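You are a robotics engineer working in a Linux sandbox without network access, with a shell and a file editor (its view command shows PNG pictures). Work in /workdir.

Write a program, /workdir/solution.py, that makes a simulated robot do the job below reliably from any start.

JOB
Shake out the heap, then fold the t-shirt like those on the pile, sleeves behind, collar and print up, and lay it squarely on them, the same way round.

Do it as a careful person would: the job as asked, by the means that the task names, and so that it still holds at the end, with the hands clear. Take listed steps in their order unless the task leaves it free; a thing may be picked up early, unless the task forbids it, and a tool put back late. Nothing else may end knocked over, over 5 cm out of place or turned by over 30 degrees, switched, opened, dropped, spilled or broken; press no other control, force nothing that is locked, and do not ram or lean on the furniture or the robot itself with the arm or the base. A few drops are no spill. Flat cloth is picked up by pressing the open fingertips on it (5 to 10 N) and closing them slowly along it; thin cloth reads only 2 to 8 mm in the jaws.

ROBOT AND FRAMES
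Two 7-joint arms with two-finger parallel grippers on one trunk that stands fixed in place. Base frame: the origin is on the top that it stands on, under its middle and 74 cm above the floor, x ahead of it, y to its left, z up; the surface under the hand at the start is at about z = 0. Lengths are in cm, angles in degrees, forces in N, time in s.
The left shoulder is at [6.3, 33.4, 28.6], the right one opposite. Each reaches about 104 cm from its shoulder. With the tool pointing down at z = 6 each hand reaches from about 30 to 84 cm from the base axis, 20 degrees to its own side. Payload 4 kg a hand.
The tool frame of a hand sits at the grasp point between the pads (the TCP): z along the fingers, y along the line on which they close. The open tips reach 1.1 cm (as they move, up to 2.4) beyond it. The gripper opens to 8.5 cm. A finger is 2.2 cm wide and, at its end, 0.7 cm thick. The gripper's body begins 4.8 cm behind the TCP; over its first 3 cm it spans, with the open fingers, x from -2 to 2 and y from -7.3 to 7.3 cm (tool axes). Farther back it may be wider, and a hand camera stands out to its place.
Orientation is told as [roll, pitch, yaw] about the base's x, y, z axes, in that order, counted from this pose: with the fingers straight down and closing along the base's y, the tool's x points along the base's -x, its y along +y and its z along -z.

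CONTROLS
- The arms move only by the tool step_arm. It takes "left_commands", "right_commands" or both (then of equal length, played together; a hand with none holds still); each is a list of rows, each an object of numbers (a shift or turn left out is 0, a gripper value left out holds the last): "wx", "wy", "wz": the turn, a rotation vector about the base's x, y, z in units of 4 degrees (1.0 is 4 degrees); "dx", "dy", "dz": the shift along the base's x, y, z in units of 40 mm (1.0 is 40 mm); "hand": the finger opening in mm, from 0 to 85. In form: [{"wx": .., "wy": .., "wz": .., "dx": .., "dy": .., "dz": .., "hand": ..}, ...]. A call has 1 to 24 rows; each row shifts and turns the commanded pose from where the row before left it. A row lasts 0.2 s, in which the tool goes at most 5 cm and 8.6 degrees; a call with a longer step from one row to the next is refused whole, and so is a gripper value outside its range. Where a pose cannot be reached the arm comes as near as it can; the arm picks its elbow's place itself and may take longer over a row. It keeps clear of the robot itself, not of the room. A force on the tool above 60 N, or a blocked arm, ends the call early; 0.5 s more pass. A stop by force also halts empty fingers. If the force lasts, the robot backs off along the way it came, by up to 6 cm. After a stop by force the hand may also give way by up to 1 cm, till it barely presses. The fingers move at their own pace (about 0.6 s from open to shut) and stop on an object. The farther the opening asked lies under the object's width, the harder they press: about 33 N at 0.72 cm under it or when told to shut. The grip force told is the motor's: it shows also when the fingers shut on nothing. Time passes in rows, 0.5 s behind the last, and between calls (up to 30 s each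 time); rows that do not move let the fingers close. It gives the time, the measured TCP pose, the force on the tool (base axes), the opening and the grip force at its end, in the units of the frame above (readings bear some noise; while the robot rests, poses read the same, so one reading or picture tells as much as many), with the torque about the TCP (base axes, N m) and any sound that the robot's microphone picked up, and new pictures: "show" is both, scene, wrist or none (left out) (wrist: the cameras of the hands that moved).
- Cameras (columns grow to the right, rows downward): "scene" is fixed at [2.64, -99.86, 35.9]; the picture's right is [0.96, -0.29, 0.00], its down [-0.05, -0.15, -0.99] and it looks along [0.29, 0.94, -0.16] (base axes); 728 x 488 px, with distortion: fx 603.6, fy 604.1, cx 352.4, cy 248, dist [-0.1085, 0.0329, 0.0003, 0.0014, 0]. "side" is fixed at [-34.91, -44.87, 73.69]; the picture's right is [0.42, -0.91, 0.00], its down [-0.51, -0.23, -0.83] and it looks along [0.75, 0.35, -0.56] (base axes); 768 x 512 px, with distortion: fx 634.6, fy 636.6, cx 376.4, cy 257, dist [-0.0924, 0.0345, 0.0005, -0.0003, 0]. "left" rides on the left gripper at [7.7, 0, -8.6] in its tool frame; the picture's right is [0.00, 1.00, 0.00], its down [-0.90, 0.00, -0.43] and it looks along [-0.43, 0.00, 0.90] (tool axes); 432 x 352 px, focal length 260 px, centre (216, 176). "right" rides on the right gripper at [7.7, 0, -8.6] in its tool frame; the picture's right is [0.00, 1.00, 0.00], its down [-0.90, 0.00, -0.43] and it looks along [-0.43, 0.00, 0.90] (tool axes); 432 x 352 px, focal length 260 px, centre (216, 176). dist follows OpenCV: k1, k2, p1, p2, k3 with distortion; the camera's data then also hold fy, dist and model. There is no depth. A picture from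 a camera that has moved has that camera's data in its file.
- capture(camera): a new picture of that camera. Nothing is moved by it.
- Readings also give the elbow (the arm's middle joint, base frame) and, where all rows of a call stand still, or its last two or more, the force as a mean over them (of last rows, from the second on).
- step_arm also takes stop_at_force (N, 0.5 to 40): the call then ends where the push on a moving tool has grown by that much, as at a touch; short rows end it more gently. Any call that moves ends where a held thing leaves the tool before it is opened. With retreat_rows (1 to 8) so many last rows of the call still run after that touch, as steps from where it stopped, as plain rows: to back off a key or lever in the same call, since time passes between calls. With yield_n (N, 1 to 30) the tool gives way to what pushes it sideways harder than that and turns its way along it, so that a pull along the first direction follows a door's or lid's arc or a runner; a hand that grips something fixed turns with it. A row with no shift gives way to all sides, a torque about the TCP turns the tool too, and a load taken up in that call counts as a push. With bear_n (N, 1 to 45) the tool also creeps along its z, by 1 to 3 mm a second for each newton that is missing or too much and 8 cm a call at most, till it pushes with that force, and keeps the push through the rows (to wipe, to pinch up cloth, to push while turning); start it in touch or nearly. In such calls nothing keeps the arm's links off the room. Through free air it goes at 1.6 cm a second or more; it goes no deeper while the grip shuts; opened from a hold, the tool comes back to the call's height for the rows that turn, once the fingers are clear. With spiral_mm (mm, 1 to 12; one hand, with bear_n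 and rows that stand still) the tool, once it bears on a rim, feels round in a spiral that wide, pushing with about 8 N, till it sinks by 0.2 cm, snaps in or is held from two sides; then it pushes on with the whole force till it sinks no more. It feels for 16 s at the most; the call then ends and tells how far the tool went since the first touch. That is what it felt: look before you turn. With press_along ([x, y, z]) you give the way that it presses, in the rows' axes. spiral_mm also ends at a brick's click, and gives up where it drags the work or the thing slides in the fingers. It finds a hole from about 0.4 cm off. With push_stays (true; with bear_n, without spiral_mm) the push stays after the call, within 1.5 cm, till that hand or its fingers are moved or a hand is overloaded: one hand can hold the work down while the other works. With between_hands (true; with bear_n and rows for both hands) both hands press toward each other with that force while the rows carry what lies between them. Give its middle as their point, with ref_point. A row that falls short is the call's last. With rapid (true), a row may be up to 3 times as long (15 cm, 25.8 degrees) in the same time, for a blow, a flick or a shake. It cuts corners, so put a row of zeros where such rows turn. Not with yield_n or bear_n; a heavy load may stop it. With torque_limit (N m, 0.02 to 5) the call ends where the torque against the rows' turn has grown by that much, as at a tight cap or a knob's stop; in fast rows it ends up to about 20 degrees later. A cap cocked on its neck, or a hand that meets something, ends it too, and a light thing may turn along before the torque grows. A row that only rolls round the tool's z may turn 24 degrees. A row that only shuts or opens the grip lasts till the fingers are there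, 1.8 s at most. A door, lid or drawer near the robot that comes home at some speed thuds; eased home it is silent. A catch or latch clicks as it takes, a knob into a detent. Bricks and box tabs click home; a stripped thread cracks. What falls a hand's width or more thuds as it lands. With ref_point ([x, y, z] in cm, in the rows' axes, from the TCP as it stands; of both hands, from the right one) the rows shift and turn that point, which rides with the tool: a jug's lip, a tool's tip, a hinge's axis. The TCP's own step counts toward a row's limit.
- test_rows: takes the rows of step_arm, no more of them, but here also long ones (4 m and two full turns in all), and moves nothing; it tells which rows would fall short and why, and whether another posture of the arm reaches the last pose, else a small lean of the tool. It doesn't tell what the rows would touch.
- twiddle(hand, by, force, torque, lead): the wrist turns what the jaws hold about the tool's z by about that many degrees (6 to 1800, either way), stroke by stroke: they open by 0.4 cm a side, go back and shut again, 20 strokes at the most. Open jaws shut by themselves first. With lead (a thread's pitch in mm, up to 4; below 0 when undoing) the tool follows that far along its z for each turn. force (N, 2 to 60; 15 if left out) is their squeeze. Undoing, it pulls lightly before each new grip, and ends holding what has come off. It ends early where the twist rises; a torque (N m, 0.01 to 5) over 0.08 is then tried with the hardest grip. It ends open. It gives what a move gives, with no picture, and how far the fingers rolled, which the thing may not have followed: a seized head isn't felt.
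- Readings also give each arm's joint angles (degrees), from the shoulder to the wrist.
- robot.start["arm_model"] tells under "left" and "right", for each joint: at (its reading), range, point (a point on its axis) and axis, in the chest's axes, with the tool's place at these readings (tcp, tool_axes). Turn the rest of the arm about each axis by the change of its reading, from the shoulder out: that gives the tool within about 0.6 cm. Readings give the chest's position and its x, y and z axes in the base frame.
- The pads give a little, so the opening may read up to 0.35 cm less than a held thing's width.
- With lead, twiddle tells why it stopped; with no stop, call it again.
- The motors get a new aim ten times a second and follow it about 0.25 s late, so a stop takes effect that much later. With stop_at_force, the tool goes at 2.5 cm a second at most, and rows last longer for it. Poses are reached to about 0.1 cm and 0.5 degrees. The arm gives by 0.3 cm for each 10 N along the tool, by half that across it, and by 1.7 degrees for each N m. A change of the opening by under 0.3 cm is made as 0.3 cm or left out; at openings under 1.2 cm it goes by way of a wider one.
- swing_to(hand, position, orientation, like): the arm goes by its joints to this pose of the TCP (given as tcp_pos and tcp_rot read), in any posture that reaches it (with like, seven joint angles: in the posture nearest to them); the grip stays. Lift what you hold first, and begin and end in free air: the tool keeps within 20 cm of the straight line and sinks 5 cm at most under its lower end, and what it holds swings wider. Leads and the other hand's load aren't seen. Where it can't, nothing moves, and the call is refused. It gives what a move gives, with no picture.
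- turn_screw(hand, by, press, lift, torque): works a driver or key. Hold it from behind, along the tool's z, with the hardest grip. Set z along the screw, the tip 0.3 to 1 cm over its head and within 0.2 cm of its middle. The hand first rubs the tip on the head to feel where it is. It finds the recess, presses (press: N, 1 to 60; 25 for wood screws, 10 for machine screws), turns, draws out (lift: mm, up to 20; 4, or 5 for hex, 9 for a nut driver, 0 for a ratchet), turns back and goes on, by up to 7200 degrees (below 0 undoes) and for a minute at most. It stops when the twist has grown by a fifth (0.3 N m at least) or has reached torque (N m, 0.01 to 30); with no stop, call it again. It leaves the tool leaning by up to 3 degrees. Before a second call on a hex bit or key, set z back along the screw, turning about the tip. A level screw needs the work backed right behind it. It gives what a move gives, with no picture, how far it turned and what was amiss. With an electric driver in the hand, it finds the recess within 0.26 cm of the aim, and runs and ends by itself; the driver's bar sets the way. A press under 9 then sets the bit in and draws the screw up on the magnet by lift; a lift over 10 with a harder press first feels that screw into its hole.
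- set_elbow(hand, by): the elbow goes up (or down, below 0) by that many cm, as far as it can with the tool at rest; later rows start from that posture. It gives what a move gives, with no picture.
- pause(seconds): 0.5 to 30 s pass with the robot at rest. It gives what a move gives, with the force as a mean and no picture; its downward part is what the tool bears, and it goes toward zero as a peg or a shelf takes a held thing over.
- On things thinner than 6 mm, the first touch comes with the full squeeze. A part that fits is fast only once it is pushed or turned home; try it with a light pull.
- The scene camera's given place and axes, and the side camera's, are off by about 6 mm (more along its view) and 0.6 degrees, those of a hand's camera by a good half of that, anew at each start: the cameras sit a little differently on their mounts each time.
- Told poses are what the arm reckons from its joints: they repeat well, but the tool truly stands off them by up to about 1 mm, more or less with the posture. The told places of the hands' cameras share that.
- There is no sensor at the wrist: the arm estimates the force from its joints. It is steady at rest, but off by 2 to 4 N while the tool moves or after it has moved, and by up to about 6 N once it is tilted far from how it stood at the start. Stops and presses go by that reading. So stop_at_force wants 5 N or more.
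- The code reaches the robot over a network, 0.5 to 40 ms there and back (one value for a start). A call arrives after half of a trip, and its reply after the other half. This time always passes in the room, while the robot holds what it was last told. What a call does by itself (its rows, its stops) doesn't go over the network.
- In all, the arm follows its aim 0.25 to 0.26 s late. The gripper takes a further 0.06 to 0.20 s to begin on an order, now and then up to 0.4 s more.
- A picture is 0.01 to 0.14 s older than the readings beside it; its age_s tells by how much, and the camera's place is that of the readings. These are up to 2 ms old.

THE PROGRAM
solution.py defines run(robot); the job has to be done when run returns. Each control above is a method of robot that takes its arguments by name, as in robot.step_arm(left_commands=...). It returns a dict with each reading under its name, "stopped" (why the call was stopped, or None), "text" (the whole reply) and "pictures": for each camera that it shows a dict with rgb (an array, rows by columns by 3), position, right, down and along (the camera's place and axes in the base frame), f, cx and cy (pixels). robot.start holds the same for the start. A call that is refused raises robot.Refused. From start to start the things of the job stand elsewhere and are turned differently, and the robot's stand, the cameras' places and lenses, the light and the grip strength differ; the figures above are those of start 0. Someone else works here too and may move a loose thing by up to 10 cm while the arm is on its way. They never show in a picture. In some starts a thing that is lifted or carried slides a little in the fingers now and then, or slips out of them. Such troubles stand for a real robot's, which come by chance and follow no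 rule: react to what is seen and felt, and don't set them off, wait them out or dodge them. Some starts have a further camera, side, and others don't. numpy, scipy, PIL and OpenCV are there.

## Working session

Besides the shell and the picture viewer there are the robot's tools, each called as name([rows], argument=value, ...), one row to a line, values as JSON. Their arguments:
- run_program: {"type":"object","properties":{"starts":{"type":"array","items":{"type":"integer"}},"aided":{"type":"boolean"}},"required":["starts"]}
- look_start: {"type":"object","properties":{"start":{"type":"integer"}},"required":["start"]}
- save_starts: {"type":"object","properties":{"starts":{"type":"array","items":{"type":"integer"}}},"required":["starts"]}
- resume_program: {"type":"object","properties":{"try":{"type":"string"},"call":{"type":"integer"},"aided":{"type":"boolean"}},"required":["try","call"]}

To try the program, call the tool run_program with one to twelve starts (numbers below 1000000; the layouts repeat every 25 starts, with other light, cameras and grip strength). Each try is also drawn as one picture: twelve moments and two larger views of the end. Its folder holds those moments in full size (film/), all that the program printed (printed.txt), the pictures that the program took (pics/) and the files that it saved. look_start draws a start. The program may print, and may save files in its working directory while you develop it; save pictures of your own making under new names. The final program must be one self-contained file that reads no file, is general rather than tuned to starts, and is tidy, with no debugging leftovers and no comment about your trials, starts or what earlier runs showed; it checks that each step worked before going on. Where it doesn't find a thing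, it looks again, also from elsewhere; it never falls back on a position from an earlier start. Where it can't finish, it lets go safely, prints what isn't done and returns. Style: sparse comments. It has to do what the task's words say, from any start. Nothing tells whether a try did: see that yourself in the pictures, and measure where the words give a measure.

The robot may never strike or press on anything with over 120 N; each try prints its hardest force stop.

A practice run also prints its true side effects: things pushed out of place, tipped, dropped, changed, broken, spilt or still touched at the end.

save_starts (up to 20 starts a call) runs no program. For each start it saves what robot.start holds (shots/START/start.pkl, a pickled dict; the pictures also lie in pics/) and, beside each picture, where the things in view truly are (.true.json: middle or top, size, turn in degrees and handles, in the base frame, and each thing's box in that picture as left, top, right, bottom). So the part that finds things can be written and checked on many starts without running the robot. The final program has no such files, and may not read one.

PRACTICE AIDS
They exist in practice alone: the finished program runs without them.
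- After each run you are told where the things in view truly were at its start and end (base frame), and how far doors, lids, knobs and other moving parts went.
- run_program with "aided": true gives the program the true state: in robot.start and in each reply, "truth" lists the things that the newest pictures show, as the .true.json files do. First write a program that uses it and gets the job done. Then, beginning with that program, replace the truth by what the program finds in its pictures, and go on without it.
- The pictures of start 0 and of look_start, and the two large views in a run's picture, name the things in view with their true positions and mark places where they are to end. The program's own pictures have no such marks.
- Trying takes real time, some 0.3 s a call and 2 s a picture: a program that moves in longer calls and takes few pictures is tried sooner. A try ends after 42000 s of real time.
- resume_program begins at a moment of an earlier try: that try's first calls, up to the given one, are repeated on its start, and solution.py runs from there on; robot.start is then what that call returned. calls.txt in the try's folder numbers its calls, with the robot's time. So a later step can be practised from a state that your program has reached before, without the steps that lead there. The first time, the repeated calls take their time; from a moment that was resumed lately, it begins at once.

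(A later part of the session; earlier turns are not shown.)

```bash
cd /workdir && cat src/a_core.py src/b_motion.py
```

```text
"""Shake out a t-shirt, fold it and lay it on the pile. Lengths in cm, angles in degrees, base frame."""
import contextlib
import functools
import itertools

import cv2
import numpy as np
from scipy import linalg, ndimage, optimize
from scipy.spatial import distance
from scipy.spatial.transform import Rotation

HANDS = ("left", "right")
OTHER = {"left": "right", "right": "left"}
UP = np.array([0.0, 0.0, 1.0])
DOWN_POSE = np.diag([-1.0, 1.0, -1.0])
CAMERA_AT = np.array([7.7, 0.0, -8.6])
CAMERA_AXES = np.array([[0.0, 1.0, 0.0], [-0.903, 0.0, -0.43], [-0.43, 0.0, 0.903]])  # right, down, along
CEILING = 78.5  # underside of the wall cupboard, less a margin
TABLE_SIZE = (80.0, 120.0)


class Trouble(Exception):
    """A step did not work; look again and choose anew."""


class NoWay(Trouble):
    """The arms cannot get to where they are wanted."""


# ---------------------------------------------------------------- geometry

def unit(v):
    v = np.asarray(v, float)
    return v / max(np.linalg.norm(v), 1e-9)


def heading(angle):
    return np.array([np.cos(np.radians(angle)), np.sin(np.radians(angle))])


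def bearing(v):
    return float(np.degrees(np.arctan2(v[1], v[0])))


def wrap(angle):
    return (angle + 180.0) % 360.0 - 180.0


def across(v):
    return np.array([-v[1], v[0]])


def at(xy, z):
    return np.array([xy[0], xy[1], z], float)


def about(axis, angle):
    """Rotation matrices about axis 1 (y) or 2 (z) for an array of angles in radians."""
    i, j = ((2, 0), (0, 1))[axis - 1]
    m = np.zeros(np.shape(angle) + (3, 3))
    m[..., axis, axis] = 1
    m[..., i, i] = m[..., j, j] = np.cos(angle)
    m[..., j, i] = np.sin(angle)
    m[..., i, j] = -m[..., j, i]
    return m


def pose(xy, z, yaw, lean=(0.0, 0.0)):
    """A hand pose: the TCP, the bearing of the camera's side, and how far the hand leans toward x and y."""
    return np.array([xy[0], xy[1], z, yaw, lean[0], lean[1]], float)


def tool_axes(poses):
    poses = np.atleast_2d(poses)
    tip = np.stack([-poses[:, 5], poses[:, 4], 0 * poses[:, 4]], 1)
    return (Rotation.from_rotvec(tip, degrees=True).as_matrix()
            @ about(2, np.radians(poses[:, 3])) @ np.diag([1.0, -1.0, -1.0]))


def poses_of(points, axes):
    back = -axes[:, :, 2]
    slope = np.hypot(back[:, 0], back[:, 1])
    lean = back[:, :2] * (np.degrees(np.arctan2(slope, back[:, 2])) / np.maximum(slope, 1e-9))[:, None]
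    upright = Rotation.from_rotvec(np.c_[lean[:, 1], -lean[:, 0], 0 * slope], degrees=True).as_matrix() @ axes
    yaw = np.degrees(np.unwrap(np.arctan2(upright[:, 1, 0], upright[:, 0, 0])))
    return np.c_[points, yaw, lean]


def in_rows(ways, step=4.8, turn=8.2):
    """Cuts ways (hand -> equally many poses) into equally many steps, each short enough for a row."""
    ways = {h: np.asarray(w, float) for h, w in ways.items()}
    cost = 1e-6
    for way in ways.values():
        d = np.diff(way, axis=0)
        lean = np.linalg.norm(way[:, 4:], axis=1)
        spin = np.linalg.norm(d[:, 3:], axis=1) * (1 + np.maximum(lean[1:], lean[:-1]) / 230)
        cost = np.maximum(cost, np.maximum(np.linalg.norm(d[:, :3], axis=1) / step, spin / turn))
    knots = np.r_[0, np.cumsum(cost)]
    t = np.linspace(0, knots[-1], int(np.ceil(knots[-1])) + 1)
    return {h: np.stack([np.interp(t, knots, c) for c in w.T], 1) for h, w in ways.items()}


def jump(angles):
    return np.abs(np.diff(angles, axis=0)).max(initial=0)


def from_segments(points, rods):
    """The distance of points from the nearest of some rods (end, end, radius)."""
    flat = np.reshape(points, (-1, 3)).T.astype("f4")
    a, b, radius = (np.array(c, "f4") for c in zip(*rods))
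    length = np.linalg.norm(b - a, axis=1)[:, None]
    way = (b - a) / length
    t = way @ flat - (way * a).sum(1)[:, None]
    squares = (flat * flat).sum(0) - 2 * a @ flat + (a * a).sum(1)[:, None] - t * t + (t - np.clip(t, 0, length)) ** 2
    return (np.sqrt(np.abs(squares)) - radius[:, None]).min(0).reshape(np.shape(points)[:-1])


class Frame:
    """A place and a bearing on the table; u runs along the bearing, v to its left."""

    def __init__(self, centre, angle):
        self.centre, self.angle = np.array(centre[:2], float), float(angle)
        self.u, self.v = heading(angle), heading(angle + 90)

    def world(self, uv):
        return self.centre + np.asarray(uv, float) @ np.array([self.u, self.v])

    def carry(self, poses):
        """Hand poses that are given in this frame, in the base frame."""
        leans = self.world(poses[..., 4:]) - self.centre
        return np.concatenate([self.world(poses[..., :2]), poses[..., 2:4] + [0, self.angle], leans], -1)

    def local(self, xy):
        return (np.asarray(xy, float)[..., :2] - self.centre) @ np.array([self.u, self.v]).T


class Table(Frame):
    """u points at the wall; the origin is the far left corner."""

    def from_wall(self, points):
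        return -self.local(points)[..., 0]

    def inside(self, points):
        uv = self.local(points)
        return np.minimum(-uv, uv + TABLE_SIZE).min(-1)


# ---------------------------------------------------------------- the arms

class Arm:
    """Elbow-up kinematics of one arm and a model of its bulk as balls."""

    HAND = np.array([[0, 0, -31, 5], [0, 0, -25, 4.6], [0, 0, -19, 4.2], [0, 0, -14, 4.2], [0, 0, -9, 4.2],
                     [7.7, 0, -9, 2.2], [5.5, 2.6, -14, 2.6], [5.5, -2.6, -14, 2.6], [-5, 0, -9, 2.2],
                     [0, 4.6, -6, 2.4], [0, -4.6, -6, 2.4], [0, 1.5, -1, 1.6], [0, -1.5, -1, 1.6]], float)
    UPPER, FORE = np.array([0.3, 0.55, 0.8, 1.0]), np.array([0.25, 0.5, 0.75])
    RADII = np.r_[5.5, 5.5, 6, 6.5, 5.5, 5, 4.6, HAND[:, 3]]
    LIMITS = np.array([[-170, -120, 5, -170, -114, -168], [170, 120, 143.5, 170, 114, 168]], float)

    def __init__(self, start, hand):
        model = start["arm_model"][hand]
        points = np.array(model["point"]) + start["chest position"]
        self.model, self.points = model, np.vstack([points, np.add(model["tcp"], start["chest position"])])
        self.shoulder = at(points[0], points[1][2])
        self.upper = np.linalg.norm(points[3] - points[1])
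        self.fore = np.linalg.norm(points[5] - points[3])
        self.tool = np.linalg.norm(np.array(model["tcp"]) - model["point"][5])

    def joints(self, poses):
        """Swing, shoulder, elbow and the three wrist angles, with the axes of the tool."""
        poses = np.atleast_2d(poses)
        axes = tool_axes(poses)
        v = poses[:, :3] - self.tool * axes[:, :, 2] - self.shoulder
        inward = -0.6 * np.sign(self.shoulder[1])
        swing = (np.arctan2(v[:, 1], v[:, 0]) - inward + np.pi) % (2 * np.pi) + inward - np.pi
        bend = ((v ** 2).sum(1) - self.upper ** 2 - self.fore ** 2) / (2 * self.upper * self.fore)
        elbow = np.arccos(np.clip(bend, -1, 1))
        lift = (np.arctan2(np.hypot(v[:, 0], v[:, 1]), v[:, 2])
                - np.arctan2(self.fore * np.sin(elbow), self.upper + self.fore * np.cos(elbow)))
        m = np.swapaxes(about(2, swing) @ about(1, lift + elbow), 1, 2) @ axes * [-1, -1, 1]
        s = np.where(m[:, 0, 2] < 0, -1, 1)
        wrist = (np.arctan2(s * m[:, 1, 2], s * m[:, 0, 2]), s * np.arccos(np.clip(m[:, 2, 2], -1, 1)),
                 np.arctan2(s * m[:, 2, 1], -s * m[:, 2, 0]))
        return np.degrees(np.stack([swing, lift, elbow, *wrist], 1)), axes

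    def poses(self, q):
        q = np.radians(q)
        upper = about(2, q[:, 0]) @ about(1, q[:, 1])
        fore = upper @ about(1, q[:, 2])
        axes = fore @ about(2, q[:, 3]) @ about(1, q[:, 4]) @ about(2, q[:, 5]) * [-1, -1, 1]
        tcp = self.shoulder + self.upper * upper[:, :, 2] + self.fore * fore[:, :, 2] + self.tool * axes[:, :, 2]
        return poses_of(tcp, axes)

    def chain(self, readings):
        """The places of the seven joints and the TCP, the joints' axes and the tool's axes at these readings."""
        axes = np.array(self.model["axis"])
        turns = Rotation.from_rotvec(axes * np.subtract(readings, self.model["at"])[:, None], degrees=True).as_matrix()
        turns = np.array(list(itertools.accumulate(turns, np.matmul)))
        links = np.einsum("nij,nj->ni", turns, np.diff(self.points, axis=0))
        return (np.cumsum(np.vstack([self.points[0], links]), 0), np.einsum("nij,nj->ni", turns, axes),
                turns[-1] @ np.transpose(self.model["tool_axes"]))

    def drift(self, readings, way):
        """The upper arm's roll and the elbow's real place along a way: the arm follows it with the least turning."""
        q, rolls, elbows = np.array(readings, float), [], []
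        for target, target_axes in zip(way[:, :3], tool_axes(way)):
            for _ in range(3):
                points, axes, tool = self.chain(q)
                rates = np.c_[np.cross(axes, points[-1] - points[:-1]) / 100, axes]
                error = np.r_[(target - points[-1]) / 100, Rotation.from_matrix(target_axes @ tool.T).as_rotvec()]
                q += np.degrees(rates @ np.linalg.solve(rates.T @ rates + 1e-4 * np.eye(6), error))
            rolls.append(abs(q[2]))
            elbows.append(points[3])
        return np.array(rolls), np.array(elbows)

    def upright(self, hand_pose):
        """The seven readings with which the elbow stands in the upright plane."""
        (q,), side = self.joints(hand_pose)[0], np.sign(self.shoulder[1])
        return np.array([-side * q[0], q[1], 0, q[2], side * q[3], q[4], side * q[5]])

    def balls(self, elbows, tcps, axes):
        hand = tcps[:, None] + np.swapaxes(axes @ self.HAND[:, :3].T, 1, 2)
        upper = self.shoulder + self.UPPER[:, None] * (elbows - self.shoulder)[:, None]
        fore = elbows[:, None] + self.FORE[:, None] * (hand[:, 0] - elbows)[:, None]
        return np.concatenate([upper, fore, hand], 1)

    def body(self, poses):
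        """The balls' centres and the joints' slack, counted so that it compares with a clearance in cm."""
        poses = np.atleast_2d(poses)
        q, axes = self.joints(poses)
        r = np.radians(q)
        balls = self.balls(self.shoulder + self.upper * (about(2, r[:, 0]) @ about(1, r[:, 1]))[:, :, 2], poses[:, :3], axes)
        wrist = balls[:, 7] - self.shoulder
        slack = np.minimum(q - self.LIMITS[0], self.LIMITS[1] - q) * 0.6
        stretch = self.upper + self.fore - 1.0 - np.linalg.norm(wrist, axis=1)
        bent = np.maximum(0.6 * (q[:, 4] - 5), -1)  # a straight wrist may flip, so it is a last resort
        return balls, np.c_[slack, stretch, bent, np.hypot(wrist[:, 0], wrist[:, 1]) - 8], q


class Room:
    """Knows how much room the arms have."""

    FIXED = [((0, 0, 11), (-15.5, 0, 72), 2.0), ((-15.5, 0, 72), (-15.5, 0, 110), 3.0),
             ((-8, 0, 10.5), (5, 0, 10.5), 3.0), ((0, 0, 0), (0, 0, 4), 4.8)]
    GAP = 2.5

    def __init__(self, start, table):
        self.arms = {h: Arm(start, h) for h in HANDS}
        self.bases = {h: (at(arm.shoulder, 0), arm.shoulder, 6.0) for h, arm in self.arms.items()}
        self.table, self.pile = table, None

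    def clearance(self, hand, balls):
        """The room that each ball has to spare, without regard to the other arm."""
        radii, z, uv = Arm.RADII, balls[..., 2], self.table.local(balls.reshape(-1, 3)).reshape(len(balls), -1, 2)
        gaps = np.minimum(-uv[..., 0], from_segments(balls, self.FIXED + [self.bases[OTHER[hand]]]))
        gaps[:, 8:] = np.minimum(gaps[:, 8:], from_segments(balls[:, 8:], [self.bases[hand]]))
        gaps = np.minimum(gaps - self.GAP, uv[..., 1] + TABLE_SIZE[1] + 5) - radii
        return np.minimum(gaps, 3 * np.minimum(CEILING - radii - z, z - np.where(radii > 2, radii + 0.5, -99)))

    def gaps(self, hand, poses):
        """The clearances and the joints' slack at each pose; also the balls and joints."""
        balls, slack, q = self.arms[hand].body(poses)
        return np.c_[self.clearance(hand, balls), slack], balls, q

    def alone(self, hand, poses):
        """The least of the gaps at each pose; also the balls and joints."""
        gaps, balls, q = self.gaps(hand, poses)
        return gaps.min(1), balls, q

    def around(self, points):
        """How far points are from the wall, the mast and the arms' bases."""
        return np.minimum(self.table.from_wall(points), from_segments(points, self.FIXED + list(self.bases.values())))

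    def passage(self, *ends):
        """The middle of a way; if an end lies behind the mast, the gap between the mast and the right arm."""
        behind = any(x < 0 and y > -30 for x, y in ends)
        return self.arms["right"].shoulder[:2] / 2 if behind else np.mean(ends, 0)

    def apart(self, a, b):
        """The room between each set of balls of one arm and each of the other."""
        gaps = distance.cdist(np.swapaxes(a, 0, 1).reshape(-1, 3), np.swapaxes(b, 0, 1).reshape(-1, 3))
        gaps = (gaps.reshape(len(Arm.RADII), -1) - Arm.RADII[:, None]).min(0).reshape(len(a), -1, len(b))
        return (gaps - Arm.RADII[:, None]).min(1) - self.GAP

    def beside(self, hand, balls, others):
        """The least room of an arm's balls at each step, with the other arm at rest or moving in step."""
        gaps = self.apart(balls, others)
        return np.minimum(self.clearance(hand, balls).min(1), gaps[:, 0] if len(others) == 1 else gaps.diagonal())

    def spare(self, ways):
        """The least room along ways (hand -> poses, or one pose for a hand at rest)."""
        least, balls = 99.0, []
        for hand, way in ways.items():
            room, b, q = self.alone(hand, way)
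            balls.append(b)
            if len(room) > 1:
                least = min(least, room.min())
            if jump(q) > 45:
                return -50.0
        if len(balls) == 2:
            gaps = self.apart(*balls)
            least = min(least, (gaps if 1 in gaps.shape else gaps.diagonal()).min())
        return least


class Rig:
    """Moves the arms and keeps their newest readings."""

    def __init__(self, robot, room):
        self.robot, self.room, self.state = robot, room, robot.start
        self.random = np.random.default_rng(0)

    def now(self, hand):
        axes = Rotation.from_euler("xyz", self.state[hand + "_tcp_rot"], degrees=True).as_matrix() @ DOWN_POSE
        return poses_of(np.array([self.state[hand + "_tcp_pos"]]), axes[None])[0]

    def width(self, hand):
        return self.state[hand + "_width"]

    def squeeze(self, hand):
        return self.state[hand + "_finger_force"]

    def holds(self, hand):
        return 0.06 < self.width(hand) < 4.5 and self.squeeze(hand) > 1.5

    def picture(self, camera):
        return self.robot.capture(camera=camera)["pictures"][camera]

    def settle(self):
        self.state = self.robot.pause(seconds=0.5)

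    def play(self, rows, **options):
        """Gives why the rows were stopped, or None."""
        self.state = self.robot.step_arm(**{h + "_commands": r for h, r in rows.items()}, **options)
        return self.state["stopped"]

    @staticmethod
    def rows(way, opening=None):
        axes = tool_axes(way)
        turns = Rotation.from_matrix(axes[1:] @ np.swapaxes(axes[:-1], 1, 2)).as_rotvec(degrees=True)
        steps = np.c_[np.diff(way[:, :3], axis=0), turns] / 4
        rows = [dict(zip(("dx", "dy", "dz", "wx", "wy", "wz"), map(float, s))) for s in steps]
        if opening is not None:
            rows[0]["hand"] = opening
        return rows

    def from_here(self, hand, way):
        way = np.atleast_2d(np.array(way, float))
        here = self.now(hand)
        here[3] = way[0, 3] + wrap(here[3] - way[0, 3])
        return np.vstack([here, way])

    def safe_rows(self, hand, ways):
        """For how many rows the elbow's drift neither winds the arm up nor takes it too near to something."""
        arm, way, room = self.room.arms[hand], ways[hand], self.room
        rolls, elbows = arm.drift(self.state[hand + "_joint angles"], way)
        others = room.arms[OTHER[hand]].body(ways.get(OTHER[hand], self.now(OTHER[hand])))[0]
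        planned = arm.body(way)[0]
        gaps = room.beside(hand, arm.balls(elbows, way[:, :3], tool_axes(way)), others)
        off = np.linalg.norm(elbows - planned[:, 3], axis=1)
        near = (gaps < np.minimum(room.beside(hand, planned, others) - 1.2, 0.5)) & (np.gradient(gaps) < 0)
        return np.argmax(np.r_[(near & (off > 2.5))[1:] | (rolls[1:] > max(40, rolls[0] + 15)), True])

    def follow(self, ways, step=4.8, opening=None, tries=3):
        """Leads the hands along their ways together, also on past a slip, and checks that they got there."""
        ways = in_rows({h: self.from_here(h, w) for h, w in ways.items()}, step)
        done, count = 0, len(next(iter(ways.values()))) - 1
        while done < count:
            size = int(np.ceil((count - done) / np.ceil((count - done) / 24)))
            part = {h: w[done:done + size + 1] for h, w in ways.items()}
            for hand in ways:
                if self.safe_rows(hand, part) < size:
                    self.raise_elbow(hand, 12)
            size = max(min(self.safe_rows(hand, part) for hand in ways), 1)
            stopped = self.play({h: self.rows(w[:size + 1], opening) for h, w in part.items()})
            if stopped:
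                self.settle()
                if "left the tool" not in stopped:
                    raise Trouble(stopped)
            off = np.max([np.linalg.norm(w[:size + 1, :3] - self.now(h)[:3], axis=1) for h, w in part.items()], 0)
            if stopped or off[-1] > 1.5:
                if not tries:
                    raise NoWay("a hand fell short")
                for hand in HANDS:
                    self.raise_elbow(hand, 12)
                rest = {h: w[min(done + off.argmin() + 1, count):] for h, w in ways.items()}
                return self.follow(rest, step, opening, tries - 1)
            done += size

    def can_follow(self, ways):
        """Asks the robot whether it would get along these ways."""
        reply = self.robot.test_rows(**{h + "_commands": self.rows(self.from_here(h, w)) for h, w in ways.items()})
        return not any("fall short" in key for key in reply)

    def route(self, hand, start, goal, other, floor=16.0):
        """A free way for one hand while the other rests, or None. Knots in joint space are bent till it is free."""
        room, arm = self.room, self.room.arms[hand]
        resting = room.alone(OTHER[hand], other)[1]

        def gaps(way):
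            spare, balls, q = room.alone(hand, way)
            return np.minimum(spare, room.apart(balls, resting)[:, 0]), q

        ends = gaps(np.array([start, goal]))[0]
        if ends[1] < -1.8:
            return None
        need = min(0.0, ends.min() - 0.4)
        raised = [p + [0, 0, max(floor - p[2], 0), 0, 0, 0] for p in (start, goal)]
        for i, p in enumerate((start, goal)):
            if gaps(raised[i][None])[0][0] < need:
                raised[i] = p
        first, last = arm.joints(np.array(raised))[0]
        lowest = min(floor, raised[0][2], raised[1][2]) - 2

        def judge(vias):
            knots = np.vstack([first, vias, last])
            middle = arm.poses(np.vstack([np.linspace(a, b, 10) for a, b in zip(knots, knots[1:])]))
            way = np.vstack([start, middle, goal])
            way[:, 3] = np.unwrap(way[:, 3], period=360)
            way = in_rows({hand: way})[hand]
            gap, q = gaps(way)
            least = min(gap.min(), middle[:, 2].min() - lowest, 45 - jump(q))
            return 20 * min(least - need, 0) - (np.maximum(2 - gap, 0) ** 1.5).sum() - 0.3 * len(way), least, way, vias

        best = judge(np.linspace(first, last, 5)[1:-1])
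        for attempt in range(400):
            if best[1] > (np.clip(ends.min() - 0.1, 0.5, 1.5) if attempt < 80 else need):
                break
            bend = np.outer(self.random.choice([0, 0.5, 1], 3), self.random.normal(size=6) * (self.random.random(6) < 0.5))
            vias = best[3] + bend * [25, 15, 20, 10, 15, 40] * self.random.choice([0.3, 1])
            best = max(best, judge(np.clip(vias, Arm.LIMITS[0] + 2, Arm.LIMITS[1] - 2)), key=lambda c: c[0])
        return best[2] if best[1] >= need else None

    def travel(self, goals, opening=None):
        """Takes empty hands to their goals, one after the other."""
        for hand in HANDS:
            self.unwind(hand)
        for detour in (False, True):
            for order in itertools.permutations(goals):
                legs = [(h, self.rest(h)) for h in HANDS] * detour + [(h, goals[h]) for h in order]
                for legs in (legs, legs[1::-1] + legs[2:])[:1 + detour]:
                    place, ways = {h: self.now(h) for h in HANDS}, []
                    for hand, goal in legs:
                        ways.append(self.route(hand, place[hand], goal, place[OTHER[hand]]))
                        place[hand] = goal
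                        if ways[-1] is None:
                            break
                    else:
                        with contextlib.suppress(NoWay):
                            for (hand, _), way in zip(legs, ways):
                                self.follow({hand: way[1:]}, opening=opening)
                                self.raise_elbow(hand)
                            return
        raise NoWay("no free way for the arms")

    def sweep(self, hand, steps):
        """For steps of the seven joints: the TCP, the tool's axes and the least room."""
        arm, other = self.room.arms[hand], self.room.arms[OTHER[hand]]
        points, _, axes = map(np.array, zip(*map(arm.chain, steps)))
        elbow = other.chain(self.state[OTHER[hand] + "_joint angles"])[0][3:4]
        others = other.balls(elbow, self.now(OTHER[hand])[None, :3], tool_axes(self.now(OTHER[hand])))
        return points[:, 7], axes, self.room.beside(hand, arm.balls(points[:, 3], points[:, 7], axes), others)

    def swing(self, hand, tcp, axes, like):
        angles = Rotation.from_matrix(axes @ DOWN_POSE).as_euler("xyz", degrees=True)
        self.state = self.robot.swing_to(hand=hand, position=tcp.tolist(), orientation=angles.tolist(), like=like.tolist())

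    def raise_elbow(self, hand, least=20):
        """Brings the elbow back into the upright plane that the plans count on, if a joint is off by so much."""
        readings, here = self.state[hand + "_joint angles"], self.now(hand)
        like = self.room.arms[hand].upright(here)
        if np.abs(like - readings).max() < least:
            return
        tcps, _, gaps = self.sweep(hand, np.linspace(readings, like, 15))
        wander = np.linalg.norm(tcps - np.linspace(tcps[0], tcps[-1], 15), axis=1).max()
        if wander < min(here[2] - 9, 1.0 if self.holds(hand) else 15) and gaps.min() > min(gaps[0], gaps[-1], 1) - 1:
            with contextlib.suppress(self.robot.Refused):
                return self.swing(hand, here[:3], tool_axes(here)[0], like)
        with contextlib.suppress(self.robot.Refused):
            self.state = self.robot.set_elbow(hand=hand, by=20)

    def unwind(self, hand):
        """If an arm has wound itself up, takes it to its rest by its joints, in short swings."""
        arm, first = self.room.arms[hand], np.array(self.state[hand + "_joint angles"])
        if np.abs(arm.upright(self.now(hand)) - first).max() < 70 or self.holds(hand):
            return
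        last = arm.upright(self.rest(hand, self.now(OTHER[hand])))
        for attempt in range(400):
            via = first + (last - first) * self.random.random(7) + self.random.normal(0, attempt / 15, 7)
            via = np.clip(via, *np.transpose(arm.model["range"]) * 0.97)
            steps = np.vstack([np.linspace(a, b, int(jump([a, b]) / 12) + 2)[:-1] for a, b in ((first, via), (via, last))] + [last])
            tcps, axes, gaps = self.sweep(hand, steps)
            if gaps.min() > min(gaps[0], 1) - 0.5 and tcps[:, 2].min() > min(tcps[0, 2] - 0.5, 16):
                with contextlib.suppress(self.robot.Refused):
                    for i in np.arange(len(steps) - 1, 0, -2)[::-1]:
                        self.swing(hand, tcps[i], axes[i], steps[i])
                return

    def rest(self, hand, avoid=None):
        """A pose beside the working place, clear of the wall and of the other arm's way."""
        base = self.room.arms[hand].shoulder[:2]
        bearings = np.arange(45, -100, -7) * (1 if hand == "left" else -1)
        poses = np.array([pose(base + 27 * heading(a), z, a) for a in bearings for z in (30, 38)])
        room, balls, _ = self.room.alone(hand, poses)
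        if avoid is not None:
            room = np.minimum(room, self.room.apart(balls, self.room.alone(OTHER[hand], avoid)[1]).min(1) - 1)
        return poses[np.argmax(room >= min(2.0, room.max()))]

    def bring(self, ways, opening):
        """Takes the hands to the beginnings of their ways; a hand that has none goes aside."""
        goals = {h: np.atleast_2d(w)[0] for h, w in ways.items()}
        for hand in set(HANDS) - set(ways):
            goals[hand] = self.rest(hand, np.atleast_2d(ways[OTHER[hand]]))
        self.travel({h: g for h, g in goals.items() if h in ways or np.linalg.norm(self.now(h)[:3] - g[:3]) > 2}, opening)
```

```bash
cd /workdir && cat src/d_shape.py src/f_plan.py src/g_hands.py src/z_dev.py
```

```text
# ---------------------------------------------------------------- the shirt's outline

HALF_LENGTH, HALF_WIDTH = 21.7, 16.0
ARMPIT, SHOULDER, NECK = (4.1, 16.0), (18.1, 13.5), (21.7, 5.2)
PATTERN = [(-HALF_LENGTH, HALF_WIDTH), ARMPIT, (4.1, 21.0), (10.5, 24.5), SHOULDER, NECK, (19.8, 0.0)]


def mirrored(points):
    points = np.array(points, float)
    return np.vstack([points, points[::-1] * [1, -1]])


def along(points, step=1.0):
    points = np.array(points, float)
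    knots = np.r_[0, np.cumsum(np.linalg.norm(np.diff(points, axis=0), axis=1))]
    t = np.linspace(0, knots[-1], int(knots[-1] / step) + 2)
    return np.stack([np.interp(t, knots, c) for c in points.T], 1)


class Shape:
    """A patch of cloth on a chart. Its outline runs counter-clockwise in steps of half a cm."""

    def __init__(self, chart, mask):
        self.chart, self.mask = chart, ndimage.binary_fill_holes(mask)
        self.centre, self.area = chart.middle(self.mask), chart.area(self.mask)
        self.sun = chart.sun & self.mask
        depth = ndimage.distance_transform_edt(self.mask) - ndimage.distance_transform_edt(~self.mask)
        self.depth = ndimage.gaussian_filter((depth - 0.5 * np.sign(depth)) * chart.CELL, 1.0).astype("f4")
        rim = max(cv2.findContours(self.mask.astype("u1"), cv2.RETR_EXTERNAL, cv2.CHAIN_APPROX_NONE)[0], key=len)
        rim = ndimage.gaussian_filter1d(chart.place(rim[:, 0, ::-1]), 1.5, axis=0, mode="wrap")
        rim = rim if cv2.contourArea(rim.astype("f4"), True) > 0 else rim[::-1]
        self.outline = along(np.vstack([rim, rim[0]]), 0.5)[:-1]

    def inside(self, xy):
        """How far points lie inside the outline."""
        return self.chart.read(self.depth, np.atleast_2d(xy))

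    def inset(self, point, direction, depth):
        """The place that lies so deep inside the edge which is met on going from the point in that direction."""
        line = point + np.arange(-5, 8, 0.1)[:, None] * direction
        within = self.inside(line) > 0
        edges = np.flatnonzero(within[:-1] & ~within[1:])
        if not len(edges):
            raise Trouble("the cloth has no edge where one is expected")
        return line[edges[np.abs(edges - 50).argmin()]] + (0.05 - depth) * direction

    def has_moved(self, view, pile):
        """Whether a close view shows table where cloth was, or cloth where none was."""
        chart, eye = Chart([view], self.chart.table, self.chart.z), view.pic["position"]
        near = (np.linalg.norm(chart.xy - eye[:2], axis=-1) < 17) & (chart.count > 0) & ~chart.behind(pile)
        near &= rays(view.pic, np.dstack([chart.xy, np.zeros(near.shape)]))[1] < 0.06  # above the fingers
        xy = chart.xy[near & chart.cloth]
        deepest = np.max([self.inside(xy + (eye[:2] - xy) * z / eye[2]) for z in (0, 2, 4, 6, 9)], 0)
        return chart.area(near & ~chart.cloth & (self.depth > 2.2)) > 8 or chart.area(deepest < -2.2) > 15

    def corners(self, least):
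        """The places along the outline where it turns outward, and by how much."""
        z = self.outline @ [1, 1j]
        turn = np.degrees(np.angle((np.roll(z, -7) - z) / (z - np.roll(z, 7))))
        peaks = np.flatnonzero((turn >= ndimage.maximum_filter1d(turn, 9, mode="wrap")) & (turn > least))
        return peaks, turn

    def stitching(self, edge):
        """How plainly a dark seam runs inside a stretch of the outline."""
        inward = across(unit(edge[-1] - edge[0]))
        points = edge[:, None] + np.arange(0.25, 3.5, 0.125)[:, None] * inward
        best = 0.0
        for layer in self.chart.layers:
            shade = self.chart.read(layer[..., 2], points)
            dips = np.minimum(shade[:, :-10], shade[:, 10:]) - shade[:, 5:-5]
            dips = dips[np.isfinite(dips).all(1)]
            if len(dips) > len(edge) / 3:
                dips = ndimage.maximum_filter1d(ndimage.uniform_filter1d(dips, 7, axis=0), 3, axis=1)
                best = max(best, np.percentile(dips, 30, axis=0).max())
        return best

    def edges(self):
        """The stretches of the outline from corner to corner, those first that are best to take the shirt by."""
        peaks, turn = self.corners(30)
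        found = [Edge(self, i, j, turn[[i, j]]) for i, j in itertools.permutations(peaks, 2)
                 if (j - i) % len(turn) <= len(turn) / 2 and 14 < np.linalg.norm(self.outline[i] - self.outline[j]) < 40]
        return sorted(found, key=lambda edge: -edge.promise)

    def hem_grips(self, hem, width, depth):
        corners = [self.inset(hem.world((3, s * (width / 2 - 2))), s * hem.v, 1.5) for s in (1, -1)]
        return [self.inset(corner, -hem.u, depth) for corner in corners]

    def tip(self, index, depth=2.3):
        """A place to pinch just inside a corner."""
        corner = self.outline[index]
        near = self.chart.xy[self.mask]
        return corner + depth * unit(near[np.linalg.norm(near - corner, axis=1) < 4].mean(0) - corner)

    def fit(self, frame, points):
        """Moves the frame till the points (u, v) lie on the outline."""
        def placed(x):
            return Frame(frame.world(x[:2]), frame.angle + 3 * x[2])

        def off(x):
            return self.inside(placed(x).world(points)).astype(float)

        def slopes(x):
            return np.stack([(off(x + d) - off(x - d)) / 0.2 for d in 0.1 * np.eye(3)], 1)

        x = np.zeros(3)
        for scale in (2.0, 0.4):
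            x = optimize.least_squares(off, x, slopes, loss="cauchy", f_scale=scale, max_nfev=25).x
        return placed(x)

    def beyond(self, frame, polygon):
        """How far the cloth sticks out of a polygon (u, v)."""
        polygon = np.array(polygon, "f4")
        return max(-cv2.pointPolygonTest(polygon, (float(u), float(v)), True) for u, v in frame.local(self.outline))


class Edge(Frame):
    """A stretch of an outline between two corners, with u inward. Its promise tells how like the hem or a side it is."""

    def __init__(self, shape, i, j, turns):
        points = np.roll(shape.outline, -i, axis=0)[:(j - i) % len(shape.outline) + 1]
        super().__init__((points[0] + points[-1]) / 2, bearing(points[-1] - points[0]) + 90)
        self.ends, self.width = (i, j), np.linalg.norm(points[-1] - points[0])
        seam, bow = min(shape.stitching(points[4:-4]) / 0.04, 1), np.abs(self.local(points)[:, 0]).max()
        self.whole_hem = (abs(self.width - 30) < 5 and len(points) < 2.5 * self.width and turns.min() > 40
                          and abs(self.width - 31) / 2 + bow / 2 + np.abs(turns - 75).sum() / 60 - 2.5 * seam < 1.7)
        from_print = 22
        if shape.chart.area(shape.sun) > 8:
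            from_print = np.linalg.norm(points[[0, -1]] - shape.chart.middle(shape.sun), axis=1).min(initial=22)
        self.promise = (2.5 * seam + 0.2 * from_print + 0.3 * self.local(shape.centre)[0]
                        - 0.35 * abs(self.width - 30) + 0.015 * min(turns.min(), 90))


class Spread:
    """How well an outline agrees with a flat shirt that has the given sides (1, -1) folded in to half a width."""

    def __init__(self, shape, guess, folded, half):
        edges, tops, limits, self.folded = [], [], [], folded
        for side in (1, -1):
            if side in folded:
                edge, top = [(-18, half - 1.2), (17, half)], [(20.3, half - 1)]
                limit = [(-HALF_LENGTH, half), (0, half), (7, half + 6), (14, half + 6), (20, half)]
            else:
                edge, top, limit = [(-18, HALF_WIDTH), (1, HALF_WIDTH)], [SHOULDER], PATTERN[:-2]
            edges.append(along(edge) * [1, side])
            tops.append(along(top + PATTERN[-2:], 0.5) * [1, side])
            limits.append((np.array(limit + PATTERN[-2:]) * [1, side])[::side])
        self.frame = shape.fit(guess, np.vstack(edges + tops))
        self.sides = {s: shape.inside(self.frame.world(e)) for s, e in zip((1, -1), edges)}
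        top = shape.inside(self.frame.world(np.vstack(tops)))
        self.hem = shape.inside(self.frame.world(along([(-HALF_LENGTH, 2 - half), (-HALF_LENGTH, half - 2)])))
        self.beyond = shape.beyond(self.frame, np.vstack(limits))
        off = np.concatenate([*self.sides.values(), top])
        self.misfit, self.missing = np.minimum(np.abs(off), 2.5).mean(), -off.min()
        self.good = (self.misfit < 0.65 + 0.15 * len(folded) and self.missing < 2.0 + 0.6 * len(folded)
                     and self.beyond < 2.5 and self.hem.min() > -3.5)


# ---------------------------------------------------------------- planning

PINCH_Z = 2.7
HOVER = 10.0
EASE = 1.5


def lifted(poses, by):
    return np.asarray(poses) + [0, 0, by, 0, 0, 0]


def track(frame, closing, *points):
    """Poses from points (u, v, z, lean toward the closing bearing) of a frame; closing counts from its u."""
    points = np.array([np.r_[p, 0][:4] for p in points], float)
    angle = frame.angle + closing
    return np.c_[frame.world(points[:, :2]), points[:, 2], np.full(len(points), angle + 90),
                 points[:, 3:] * heading(angle)]


def held_line(*stations):
    """Two tracks from stations (middle, bearing that the cloth faces, width, height) of a line between the hands."""
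    return [np.array([pose(middle + side * width / 2 * heading(angle + 90), z, angle + 90)
                      for middle, angle, width, z in stations]) for side in (1, -1)]


def arc(frame, closing, start, end, rise, low=PINCH_Z, lean=0.0):
    """A track that turns a point of the cloth over, from start to end (u, v)."""
    start, end = np.array(start, float), np.array(end, float)
    turn = np.radians([0, 30, 60, 90, 120, 150, 180])
    share = (1 - np.cos(turn)) / 2
    return track(frame, closing, *[(*(start + s * (end - start)), PINCH_Z + rise * np.sin(t) + s * (low - PINCH_Z), lean * s)
                                   for s, t in zip(share, turn)])


class Planner:
    """Chooses the hands for one or two tracks, and how they turn and lean along them."""

    LEANS = np.array(list(itertools.product((-30, -15, 0, 15, 30), (-45, -30, -15, 0, 15, 30, 45))), float)

    def __init__(self, room):
        self.room = room

    @staticmethod
    def shortage(room):
        return np.maximum(2.5 - room, 0) ** 2 + 60 * np.maximum(-room, 0) + 30 * (room < 0) + 300 * (room < -0.7)

    def leaned(self, hand, poses, turn, pinched, leans=LEANS):
        """Each pose with each lean: poses, costs, balls, joints. Both fingertips must be level where they pinch."""
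        poses = np.repeat(poses[..., None, :], len(leans), -2)
        poses[..., 3] += turn
        side = np.moveaxis(heading(poses[..., 3]), 0, -1)
        poses[..., 4:] += leans[:, :1] * side + leans[:, 1:] * side[..., ::-1] * [-1, 1]
        room, balls, q = self.room.alone(hand, poses.reshape(-1, 6))
        cost = (self.shortage(room) + (q[:, 3] / 45) ** 2).reshape(poses.shape[:-1]) + leans ** 2 @ [1 / 350, 1 / 1100]
        if pinched:
            cost[..., 0, :] += 1e3 * (leans[:, 1] != 0) + (leans[:, 0] / 15) ** 2
        return poses, cost, balls.reshape(*cost.shape, -1, 3), q.reshape(*cost.shape, 6)

    def rough(self, tracks):
        """A quick cost for each of many pairs of tracks."""
        cost = [np.min([self.leaned(h, tracks, turn, False, self.LEANS[3::7])[1].min(-1).sum(-1) for turn in (0, 180)], 0)
                for h in HANDS]
        return (cost[0] + cost[1][:, ::-1]).min(1)

    def changes(self, q):
        """What it costs to go from each lean to each, for every step of a track with these joint angles."""
        change = ((self.LEANS[:, None] - self.LEANS) ** 2).sum(-1) / 300
        roll = q[:-1, :, None, 3] - q[1:, None, :, 3]  # the arm would rather swing its elbow than roll its forearm
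        return np.where(change > 3.1, 1e4, change) + (roll / 7) ** 2

    @staticmethod
    def smoothest(cost, changes):
        """The cheapest sequence of leans; cost has an axis for the steps and one for each hand."""
        totals = [cost[0]]
        for k, step in enumerate(cost[1:]):
            total = totals[-1]
            for change in changes:
                total = (np.moveaxis(total, 0, -1)[..., None] + change[k]).min(-2)
            totals.append(total + step)
        path, extra = [], 0
        for k, total in reversed(list(enumerate(totals))):
            path.append(np.unravel_index((total + extra).argmin(), total.shape))
            extra = sum(np.ix_(*[change[k - 1][:, i] for change, i in zip(changes, path[-1])]))
        return totals[-1].min(), np.transpose(path[::-1])

    def plan(self, tracks, hands=None, turns=(0, 20, -20), held=None, pinched=False):
        """Gives the cost and the ways (hand -> poses), which are None if there is no room.

        With held (hand -> pose) the tracks go on from a grip that is already closed.
        """
        tracks = [np.vstack([lifted(t[0], 0 if held else HOVER), t, lifted(t[-1], HOVER * (t[-1, 2] < 15))]) for t in tracks]
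        choices = []
        for order in [hands] if hands else itertools.permutations(HANDS, len(tracks)):
            options = []
            for hand, way in zip(order, tracks):
                options.append([])
                for angle in [wrap(held[hand][3] - way[0, 3])] if held else [t + flip for t in turns for flip in (0, 180)]:
                    poses, cost, balls, q = self.leaned(hand, way, angle, pinched or not held)
                    options[-1].append((hand, poses, cost + (0 if held else (wrap(2 * angle) / 30) ** 2), balls, q))
            choices += [(sum(o[2].min(1).sum() for o in choice), choice) for choice in itertools.product(*options)]
        best = (900, None)
        for least, choice in sorted(choices, key=lambda c: c[0]):
            if least >= min(best[0], 400):
                break
            order, poses, costs, balls, joints = zip(*choice)
            cost = costs[0].copy() if len(order) == 1 else self.paired(costs, balls, best[0])
            if cost is None:
                continue
            cost[1] += cost[0]
            cost[-2] += cost[-1]
            total, picks = self.smoothest(cost[1:-1], [self.changes(q[1:-1]) for q in joints])
            ways = {h: p[1 + np.arange(len(i)), i] for h, p, i in zip(order, poses, picks)}
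            whole = {h: np.vstack([lifted(w[0], 0 if held else HOVER), w]) for h, w in ways.items()}
            if total < best[0] and self.room.spare(in_rows(whole)) > -1.2:
                best = (total, ways)
        return best if best[1] else (np.inf, None)

    def paired(self, costs, balls, most):
        """The costs of two hands' leans together, or None as soon as they are bound to exceed the most."""
        cost = costs[0][:, :, None] + costs[1][:, None]
        for k, (i, j) in enumerate(zip(costs[0] < 300, costs[1] < 300)):
            if not (i.any() and j.any()):
                return None
            cost[k][np.ix_(i, j)] += self.shortage(self.room.apart(balls[0][k, i], balls[1][k, j]))
            if cost[k].min() > 300 or cost.min((1, 2)).sum() >= most:
                return None
        return cost


# ---------------------------------------------------------------- handling cloth

class Hands:
    """Pinches, carries and lets go."""

    def __init__(self, rig, eyes):
        self.rig, self.eyes = rig, eyes

    def approach(self, ways, shape=None, opening=35):
        self.rig.bring({h: np.vstack([lifted(w[0], HOVER), w]) for h, w in in_rows(ways).items()}, opening)
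        if shape:
            self.eyes.confirm(shape, ways)

    def pinch(self, ways, least=0.06):
        rig = self.rig
        down = in_rows({h: rig.from_here(h, w[0]) for h, w in ways.items()}, 2.5)
        rig.play({h: rig.rows(w) for h, w in down.items()}, stop_at_force=15)
        if any(np.linalg.norm(rig.now(h)[:3] - w[0, :3]) > 2.5 for h, w in ways.items()):
            raise Trouble("a hand did not get down to the cloth")
        rig.play({h: [{}, {}, {"hand": 0}] for h in ways}, bear_n=7, press_along=[0, 0, -1])
        stalled = [h for h in ways if rig.squeeze(h) < 15]
        if stalled:  # jaws that have stalled on the cloth take a new order to squeeze it
            rig.play({h: [{"hand": 3.1}, {"hand": 0}] for h in stalled})
        self.check(ways, least)

    def check(self, hands, least=0.06):
        for hand in hands:
            if self.rig.width(hand) < least:
                raise Trouble(f"the {hand} hand holds too little cloth")

    def carry(self, ways, part=slice(1, None), step=4.8):
        self.rig.follow({h: w[part] for h, w in ways.items()}, step)

    def turn_over(self, ways, step):
        """Turns cloth over along arcs; lays it back if a hand loses it on the way up."""
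        self.pinch(ways)
        for k in (1, 2):
            self.carry(ways, slice(k, k + 1), step)
            if not all(map(self.rig.holds, ways)):
                self.carry({h: [*w[k - 1:0:-1], lifted(w[0], 1)] for h, w in ways.items()}, slice(None), step)
                self.release(ways)
                raise Trouble("the cloth slipped out")
        self.carry(ways, slice(3, None), step)
        self.release(ways)

    def stretch(self, most):
        """Draws the hands apart till the cloth is taut, and eases it again."""
        left, right = (self.rig.now(h)[:2] for h in HANDS)
        gain = (most - np.linalg.norm(left - right)) / 2
        out = {h: s * np.r_[unit(left - right), 0, 0, 0, 0] for h, s in zip(HANDS, (1, -1))}
        if gain > 0.5:
            ways = in_rows({h: [self.rig.now(h), self.rig.now(h) + gain * d] for h, d in out.items()}, 1.0)
            if self.rig.play({h: self.rig.rows(w) for h, w in ways.items()}, stop_at_force=7):
                self.rig.follow({h: self.rig.now(h) - EASE * d for h, d in out.items()})

    def shake(self):
        rows = [{"dz": z} for z in (-1.8, 0, 1.8, 0)] * 2
        self.rig.play({h: rows for h in HANDS}, rapid=True)

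    def release(self, hands, opening=30, away=None):
        self.rig.play({h: [{"hand": opening}] for h in hands})
        self.rig.follow(away or {h: lifted(self.rig.now(h), HOVER) for h in hands})

    def let_go(self):
        """Sets down whatever the hands hold, opens them and lifts them clear."""
        rig = self.rig
        rig.settle()
        holding = [h for h in HANDS if rig.holds(h)]
        drop = min([rig.now(h)[2] - 6 for h in holding], default=0)
        for drop in np.arange(drop, 2, -4):
            ways = in_rows({h: [rig.now(h), lifted(rig.now(h), -drop * (h in holding))] for h in HANDS}, 2.0)
            if rig.room.spare(ways) > -1.5:
                rig.play({h: rig.rows(ways[h]) for h in holding}, stop_at_force=10)
                break
        shut = [h for h in HANDS if rig.width(h) < 2.5 or h in holding]
        if shut:
            rig.play({h: [{"hand": max(35, 10 * rig.width(h) + 20)}] for h in shut})
        low = [h for h in HANDS if rig.now(h)[2] < 12]
        if low:
            rig.play({h: [{"dz": 0.8}] * 3 for h in low})


# ---- development only
import os, sys, time, pickle, traceback
INRUN = 'runs' in os.getcwd()
LOG = open('log.txt', 'w', buffering=1) if INRUN else sys.stdout
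START = int(os.getcwd().split('start')[-1].split('_')[0]) if INRUN and 'start' in os.getcwd() else 0
T0 = time.time()
np.set_printoptions(precision=1, suppress=True, linewidth=200)
def log(*a): LOG.write(' '.join(map(str, a)) + '\n')
class Spy:
    def __init__(s, robot): s.r = robot; s.start = robot.start; s.Refused = robot.Refused; s.n = 0; s.truth = {}; s.note(robot.start)
    def note(s, r):
        for t in r.get('truth') or []:
            if 'own_corners' in t: s.truth = t
    def __getattr__(s, name):
        def call(**kw):
            r = getattr(s.r, name)(**kw); s.n += 1; s.note(r)
            who = [f.name for f in traceback.extract_stack()[:-1] if f.name not in ('play', 'follow', 'call', '<module>')][-3:]
            if 'left_tcp_pos' in r and name != 'capture':
                n = max([len(v) for v in kw.values() if isinstance(v, list)] + [0])
                hs = [h for h in HANDS if h + '_commands' in kw or kw.get('hand') == h]
                log(f"#{s.n} [{time.time()-T0:.0f}s t={r['t']:.1f}] {name}/{n} {'>'.join(who)} {r['stopped'] or ''} " + ' | '.join(
                    f"{h[0]} {np.round(r[h+'_tcp_pos'],1).tolist()} F{r[h+'_force']} w{r[h+'_width']}/{r[h+'_finger_force']} q{np.round(r[h+'_joint angles']).astype(int).tolist()}" for h in hs))
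            else: log(f"#{s.n} {name} {kw.get('camera','')} {'>'.join(who)}", r.get('text', '').replace('\n', ' ')[:400] if name == 'test_rows' else '')
            return r
        return call
def dump(name, obj): pickle.dump(obj, open(name + '.pkl', 'wb'))
_View_init = View.__init__
VIEWS = []
def _view_init(self, pic, room, poses, own=None):
    _View_init(self, pic, room, poses, own)
    self.id = len(VIEWS); VIEWS.append(1)
    if INRUN:
        q = {k: v for k, v in pic.items() if k != 'rgb'}
        dump(f'v{self.id:03d}', (q, cv2.imencode('.png', pic['rgb'])[1], poses, own, (room.table.centre, room.table.angle)))
View.__init__ = _view_init
def _wrap(cls, name, after):
    f = getattr(cls, name)
    def g(self, *a, **k):
        r = f(self, *a, **k); after(self, r, *a); return r
    g.__name__ = name; setattr(cls, name, g)
LOOKS = []
def _looked(job, s):
    t = job.rig.robot.truth; n = len(LOOKS); LOOKS.append(1)
    log('LOOK', n, f'area {s.area:.0f} sun {s.chart.area(s.sun):.0f} at', s.centre, 'views', len(s.chart.views), 'edges', [(round(float(e.promise), 1), round(float(e.width)), bool(e.whole_hem)) for e in s.edges[:2]], 'open', t.get('lies_open'), 'top', t.get('top_z'))
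    if INRUN: dump(f'look_{n}', (s.chart.views[0].id, t, s.centre)); dump(f'shape_{n}', (s.outline, [v.id for v in s.chart.views], len(job.history)))
def _sp(job, s, *a):
    if s: log('SPREAD', sorted(s.folded), s.frame.centre, round(s.frame.angle), f'misfit {s.misfit:.2f} missing {s.missing:.1f} beyond {s.beyond:.1f} hem {s.hem.min():.1f}..{s.hem.max():.1f} sides', [np.percentile(v, [0, 50, 100]).round(1).tolist() for v in s.sides.values()])
def _ap(hands, r, ways, *a):
    log('MOVE', JOB[0].history[-1], {h[0]: (w[0, :4].round(1).tolist(), w[-1, :3].round(1).tolist()) for h, w in ways.items()})
    if INRUN: dump(f'move_{len(LOOKS)-1}', (JOB[0].history[-1], ways))
JOB = []
_wrap(Job, 'find_shirt', _looked); _wrap(Job, 'spread', _sp); _wrap(Hands, 'approach', _ap)
_wrap(Job, '__init__', lambda j, r, *a: (JOB.append(j), log('TABLE', j.room.table.centre, j.room.table.angle)))
_wrap(Job, 'find_pile', lambda j, r: (log('PILE', j.room.pile.centre, np.array([j.room.pile.angle, j.room.pile.length, j.room.pile.width, j.room.pile.top])), INRUN and dump('pile', vars(j.room.pile))))
_wrap(Places, 'best', lambda p, r, *a: log('FRAME', r and (r[0].centre, r[0].angle, round(p.costs[p.frames.index(r[0])]))))
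def _hb(j, r, s):
    if j.halved and s.sun.any():
        b, size = box_of(s.chart.xy[s.mask], j.frame.angle + 180); log('HALVED', r and (r.centre, round(r.angle, 1)), 'box', (b.centre, round(b.angle)), np.r_[size, 100 * s.area / size.prod()], b.local(s.chart.middle(s.sun)))
_wrap(Job, 'halved_box', _hb)
_wrap(Survey, 'change', lambda s, r, e: log('SURVEY over', np.subtract(s.reach, e.reach), 'shift', r[1], 'bare', np.array(e.reach), e.sun))
_isneat = Job.is_neat
Job.is_neat = lambda j, *a: _isneat(*a)
_wrap(Job, 'is_neat', lambda j, r, *a: (log('NEAT', r), after(j)))
_step = Job.step
def _logged_step(job, *a):
    try: return _step(job, *a)
    except (Trouble, job.rig.robot.Refused) as e:
        log('TROUBLE', e, '<', '<'.join(f.name for f in traceback.extract_tb(e.__traceback__)[:1:-1] if f.name != 'g')); raise
Job.step = _logged_step
_run = run
def run(robot):
    robot = Spy(robot)
    try: _run(robot)
    except Exception: log('CRASH', traceback.format_exc()); raise
    log('HISTORY', JOB[0].history)
ENDS = []
def after(job):
    pile = job.room.pile; c = 'efghijkl'[len(ENDS)]; ENDS.append(1)
    for k, sl in enumerate([(0, 0), .55 * pile.v, .55 * pile.u]):
        try: v = job.eyes.look_at(at(pile.centre, 5), 45 - 5 * (k > 0), sl)
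        except Trouble: continue
        log('END', v.id, job.rig.robot.truth)
        if INRUN: dump(f'look_{c}{k}', (v.id, job.rig.robot.truth, pile.centre))
```

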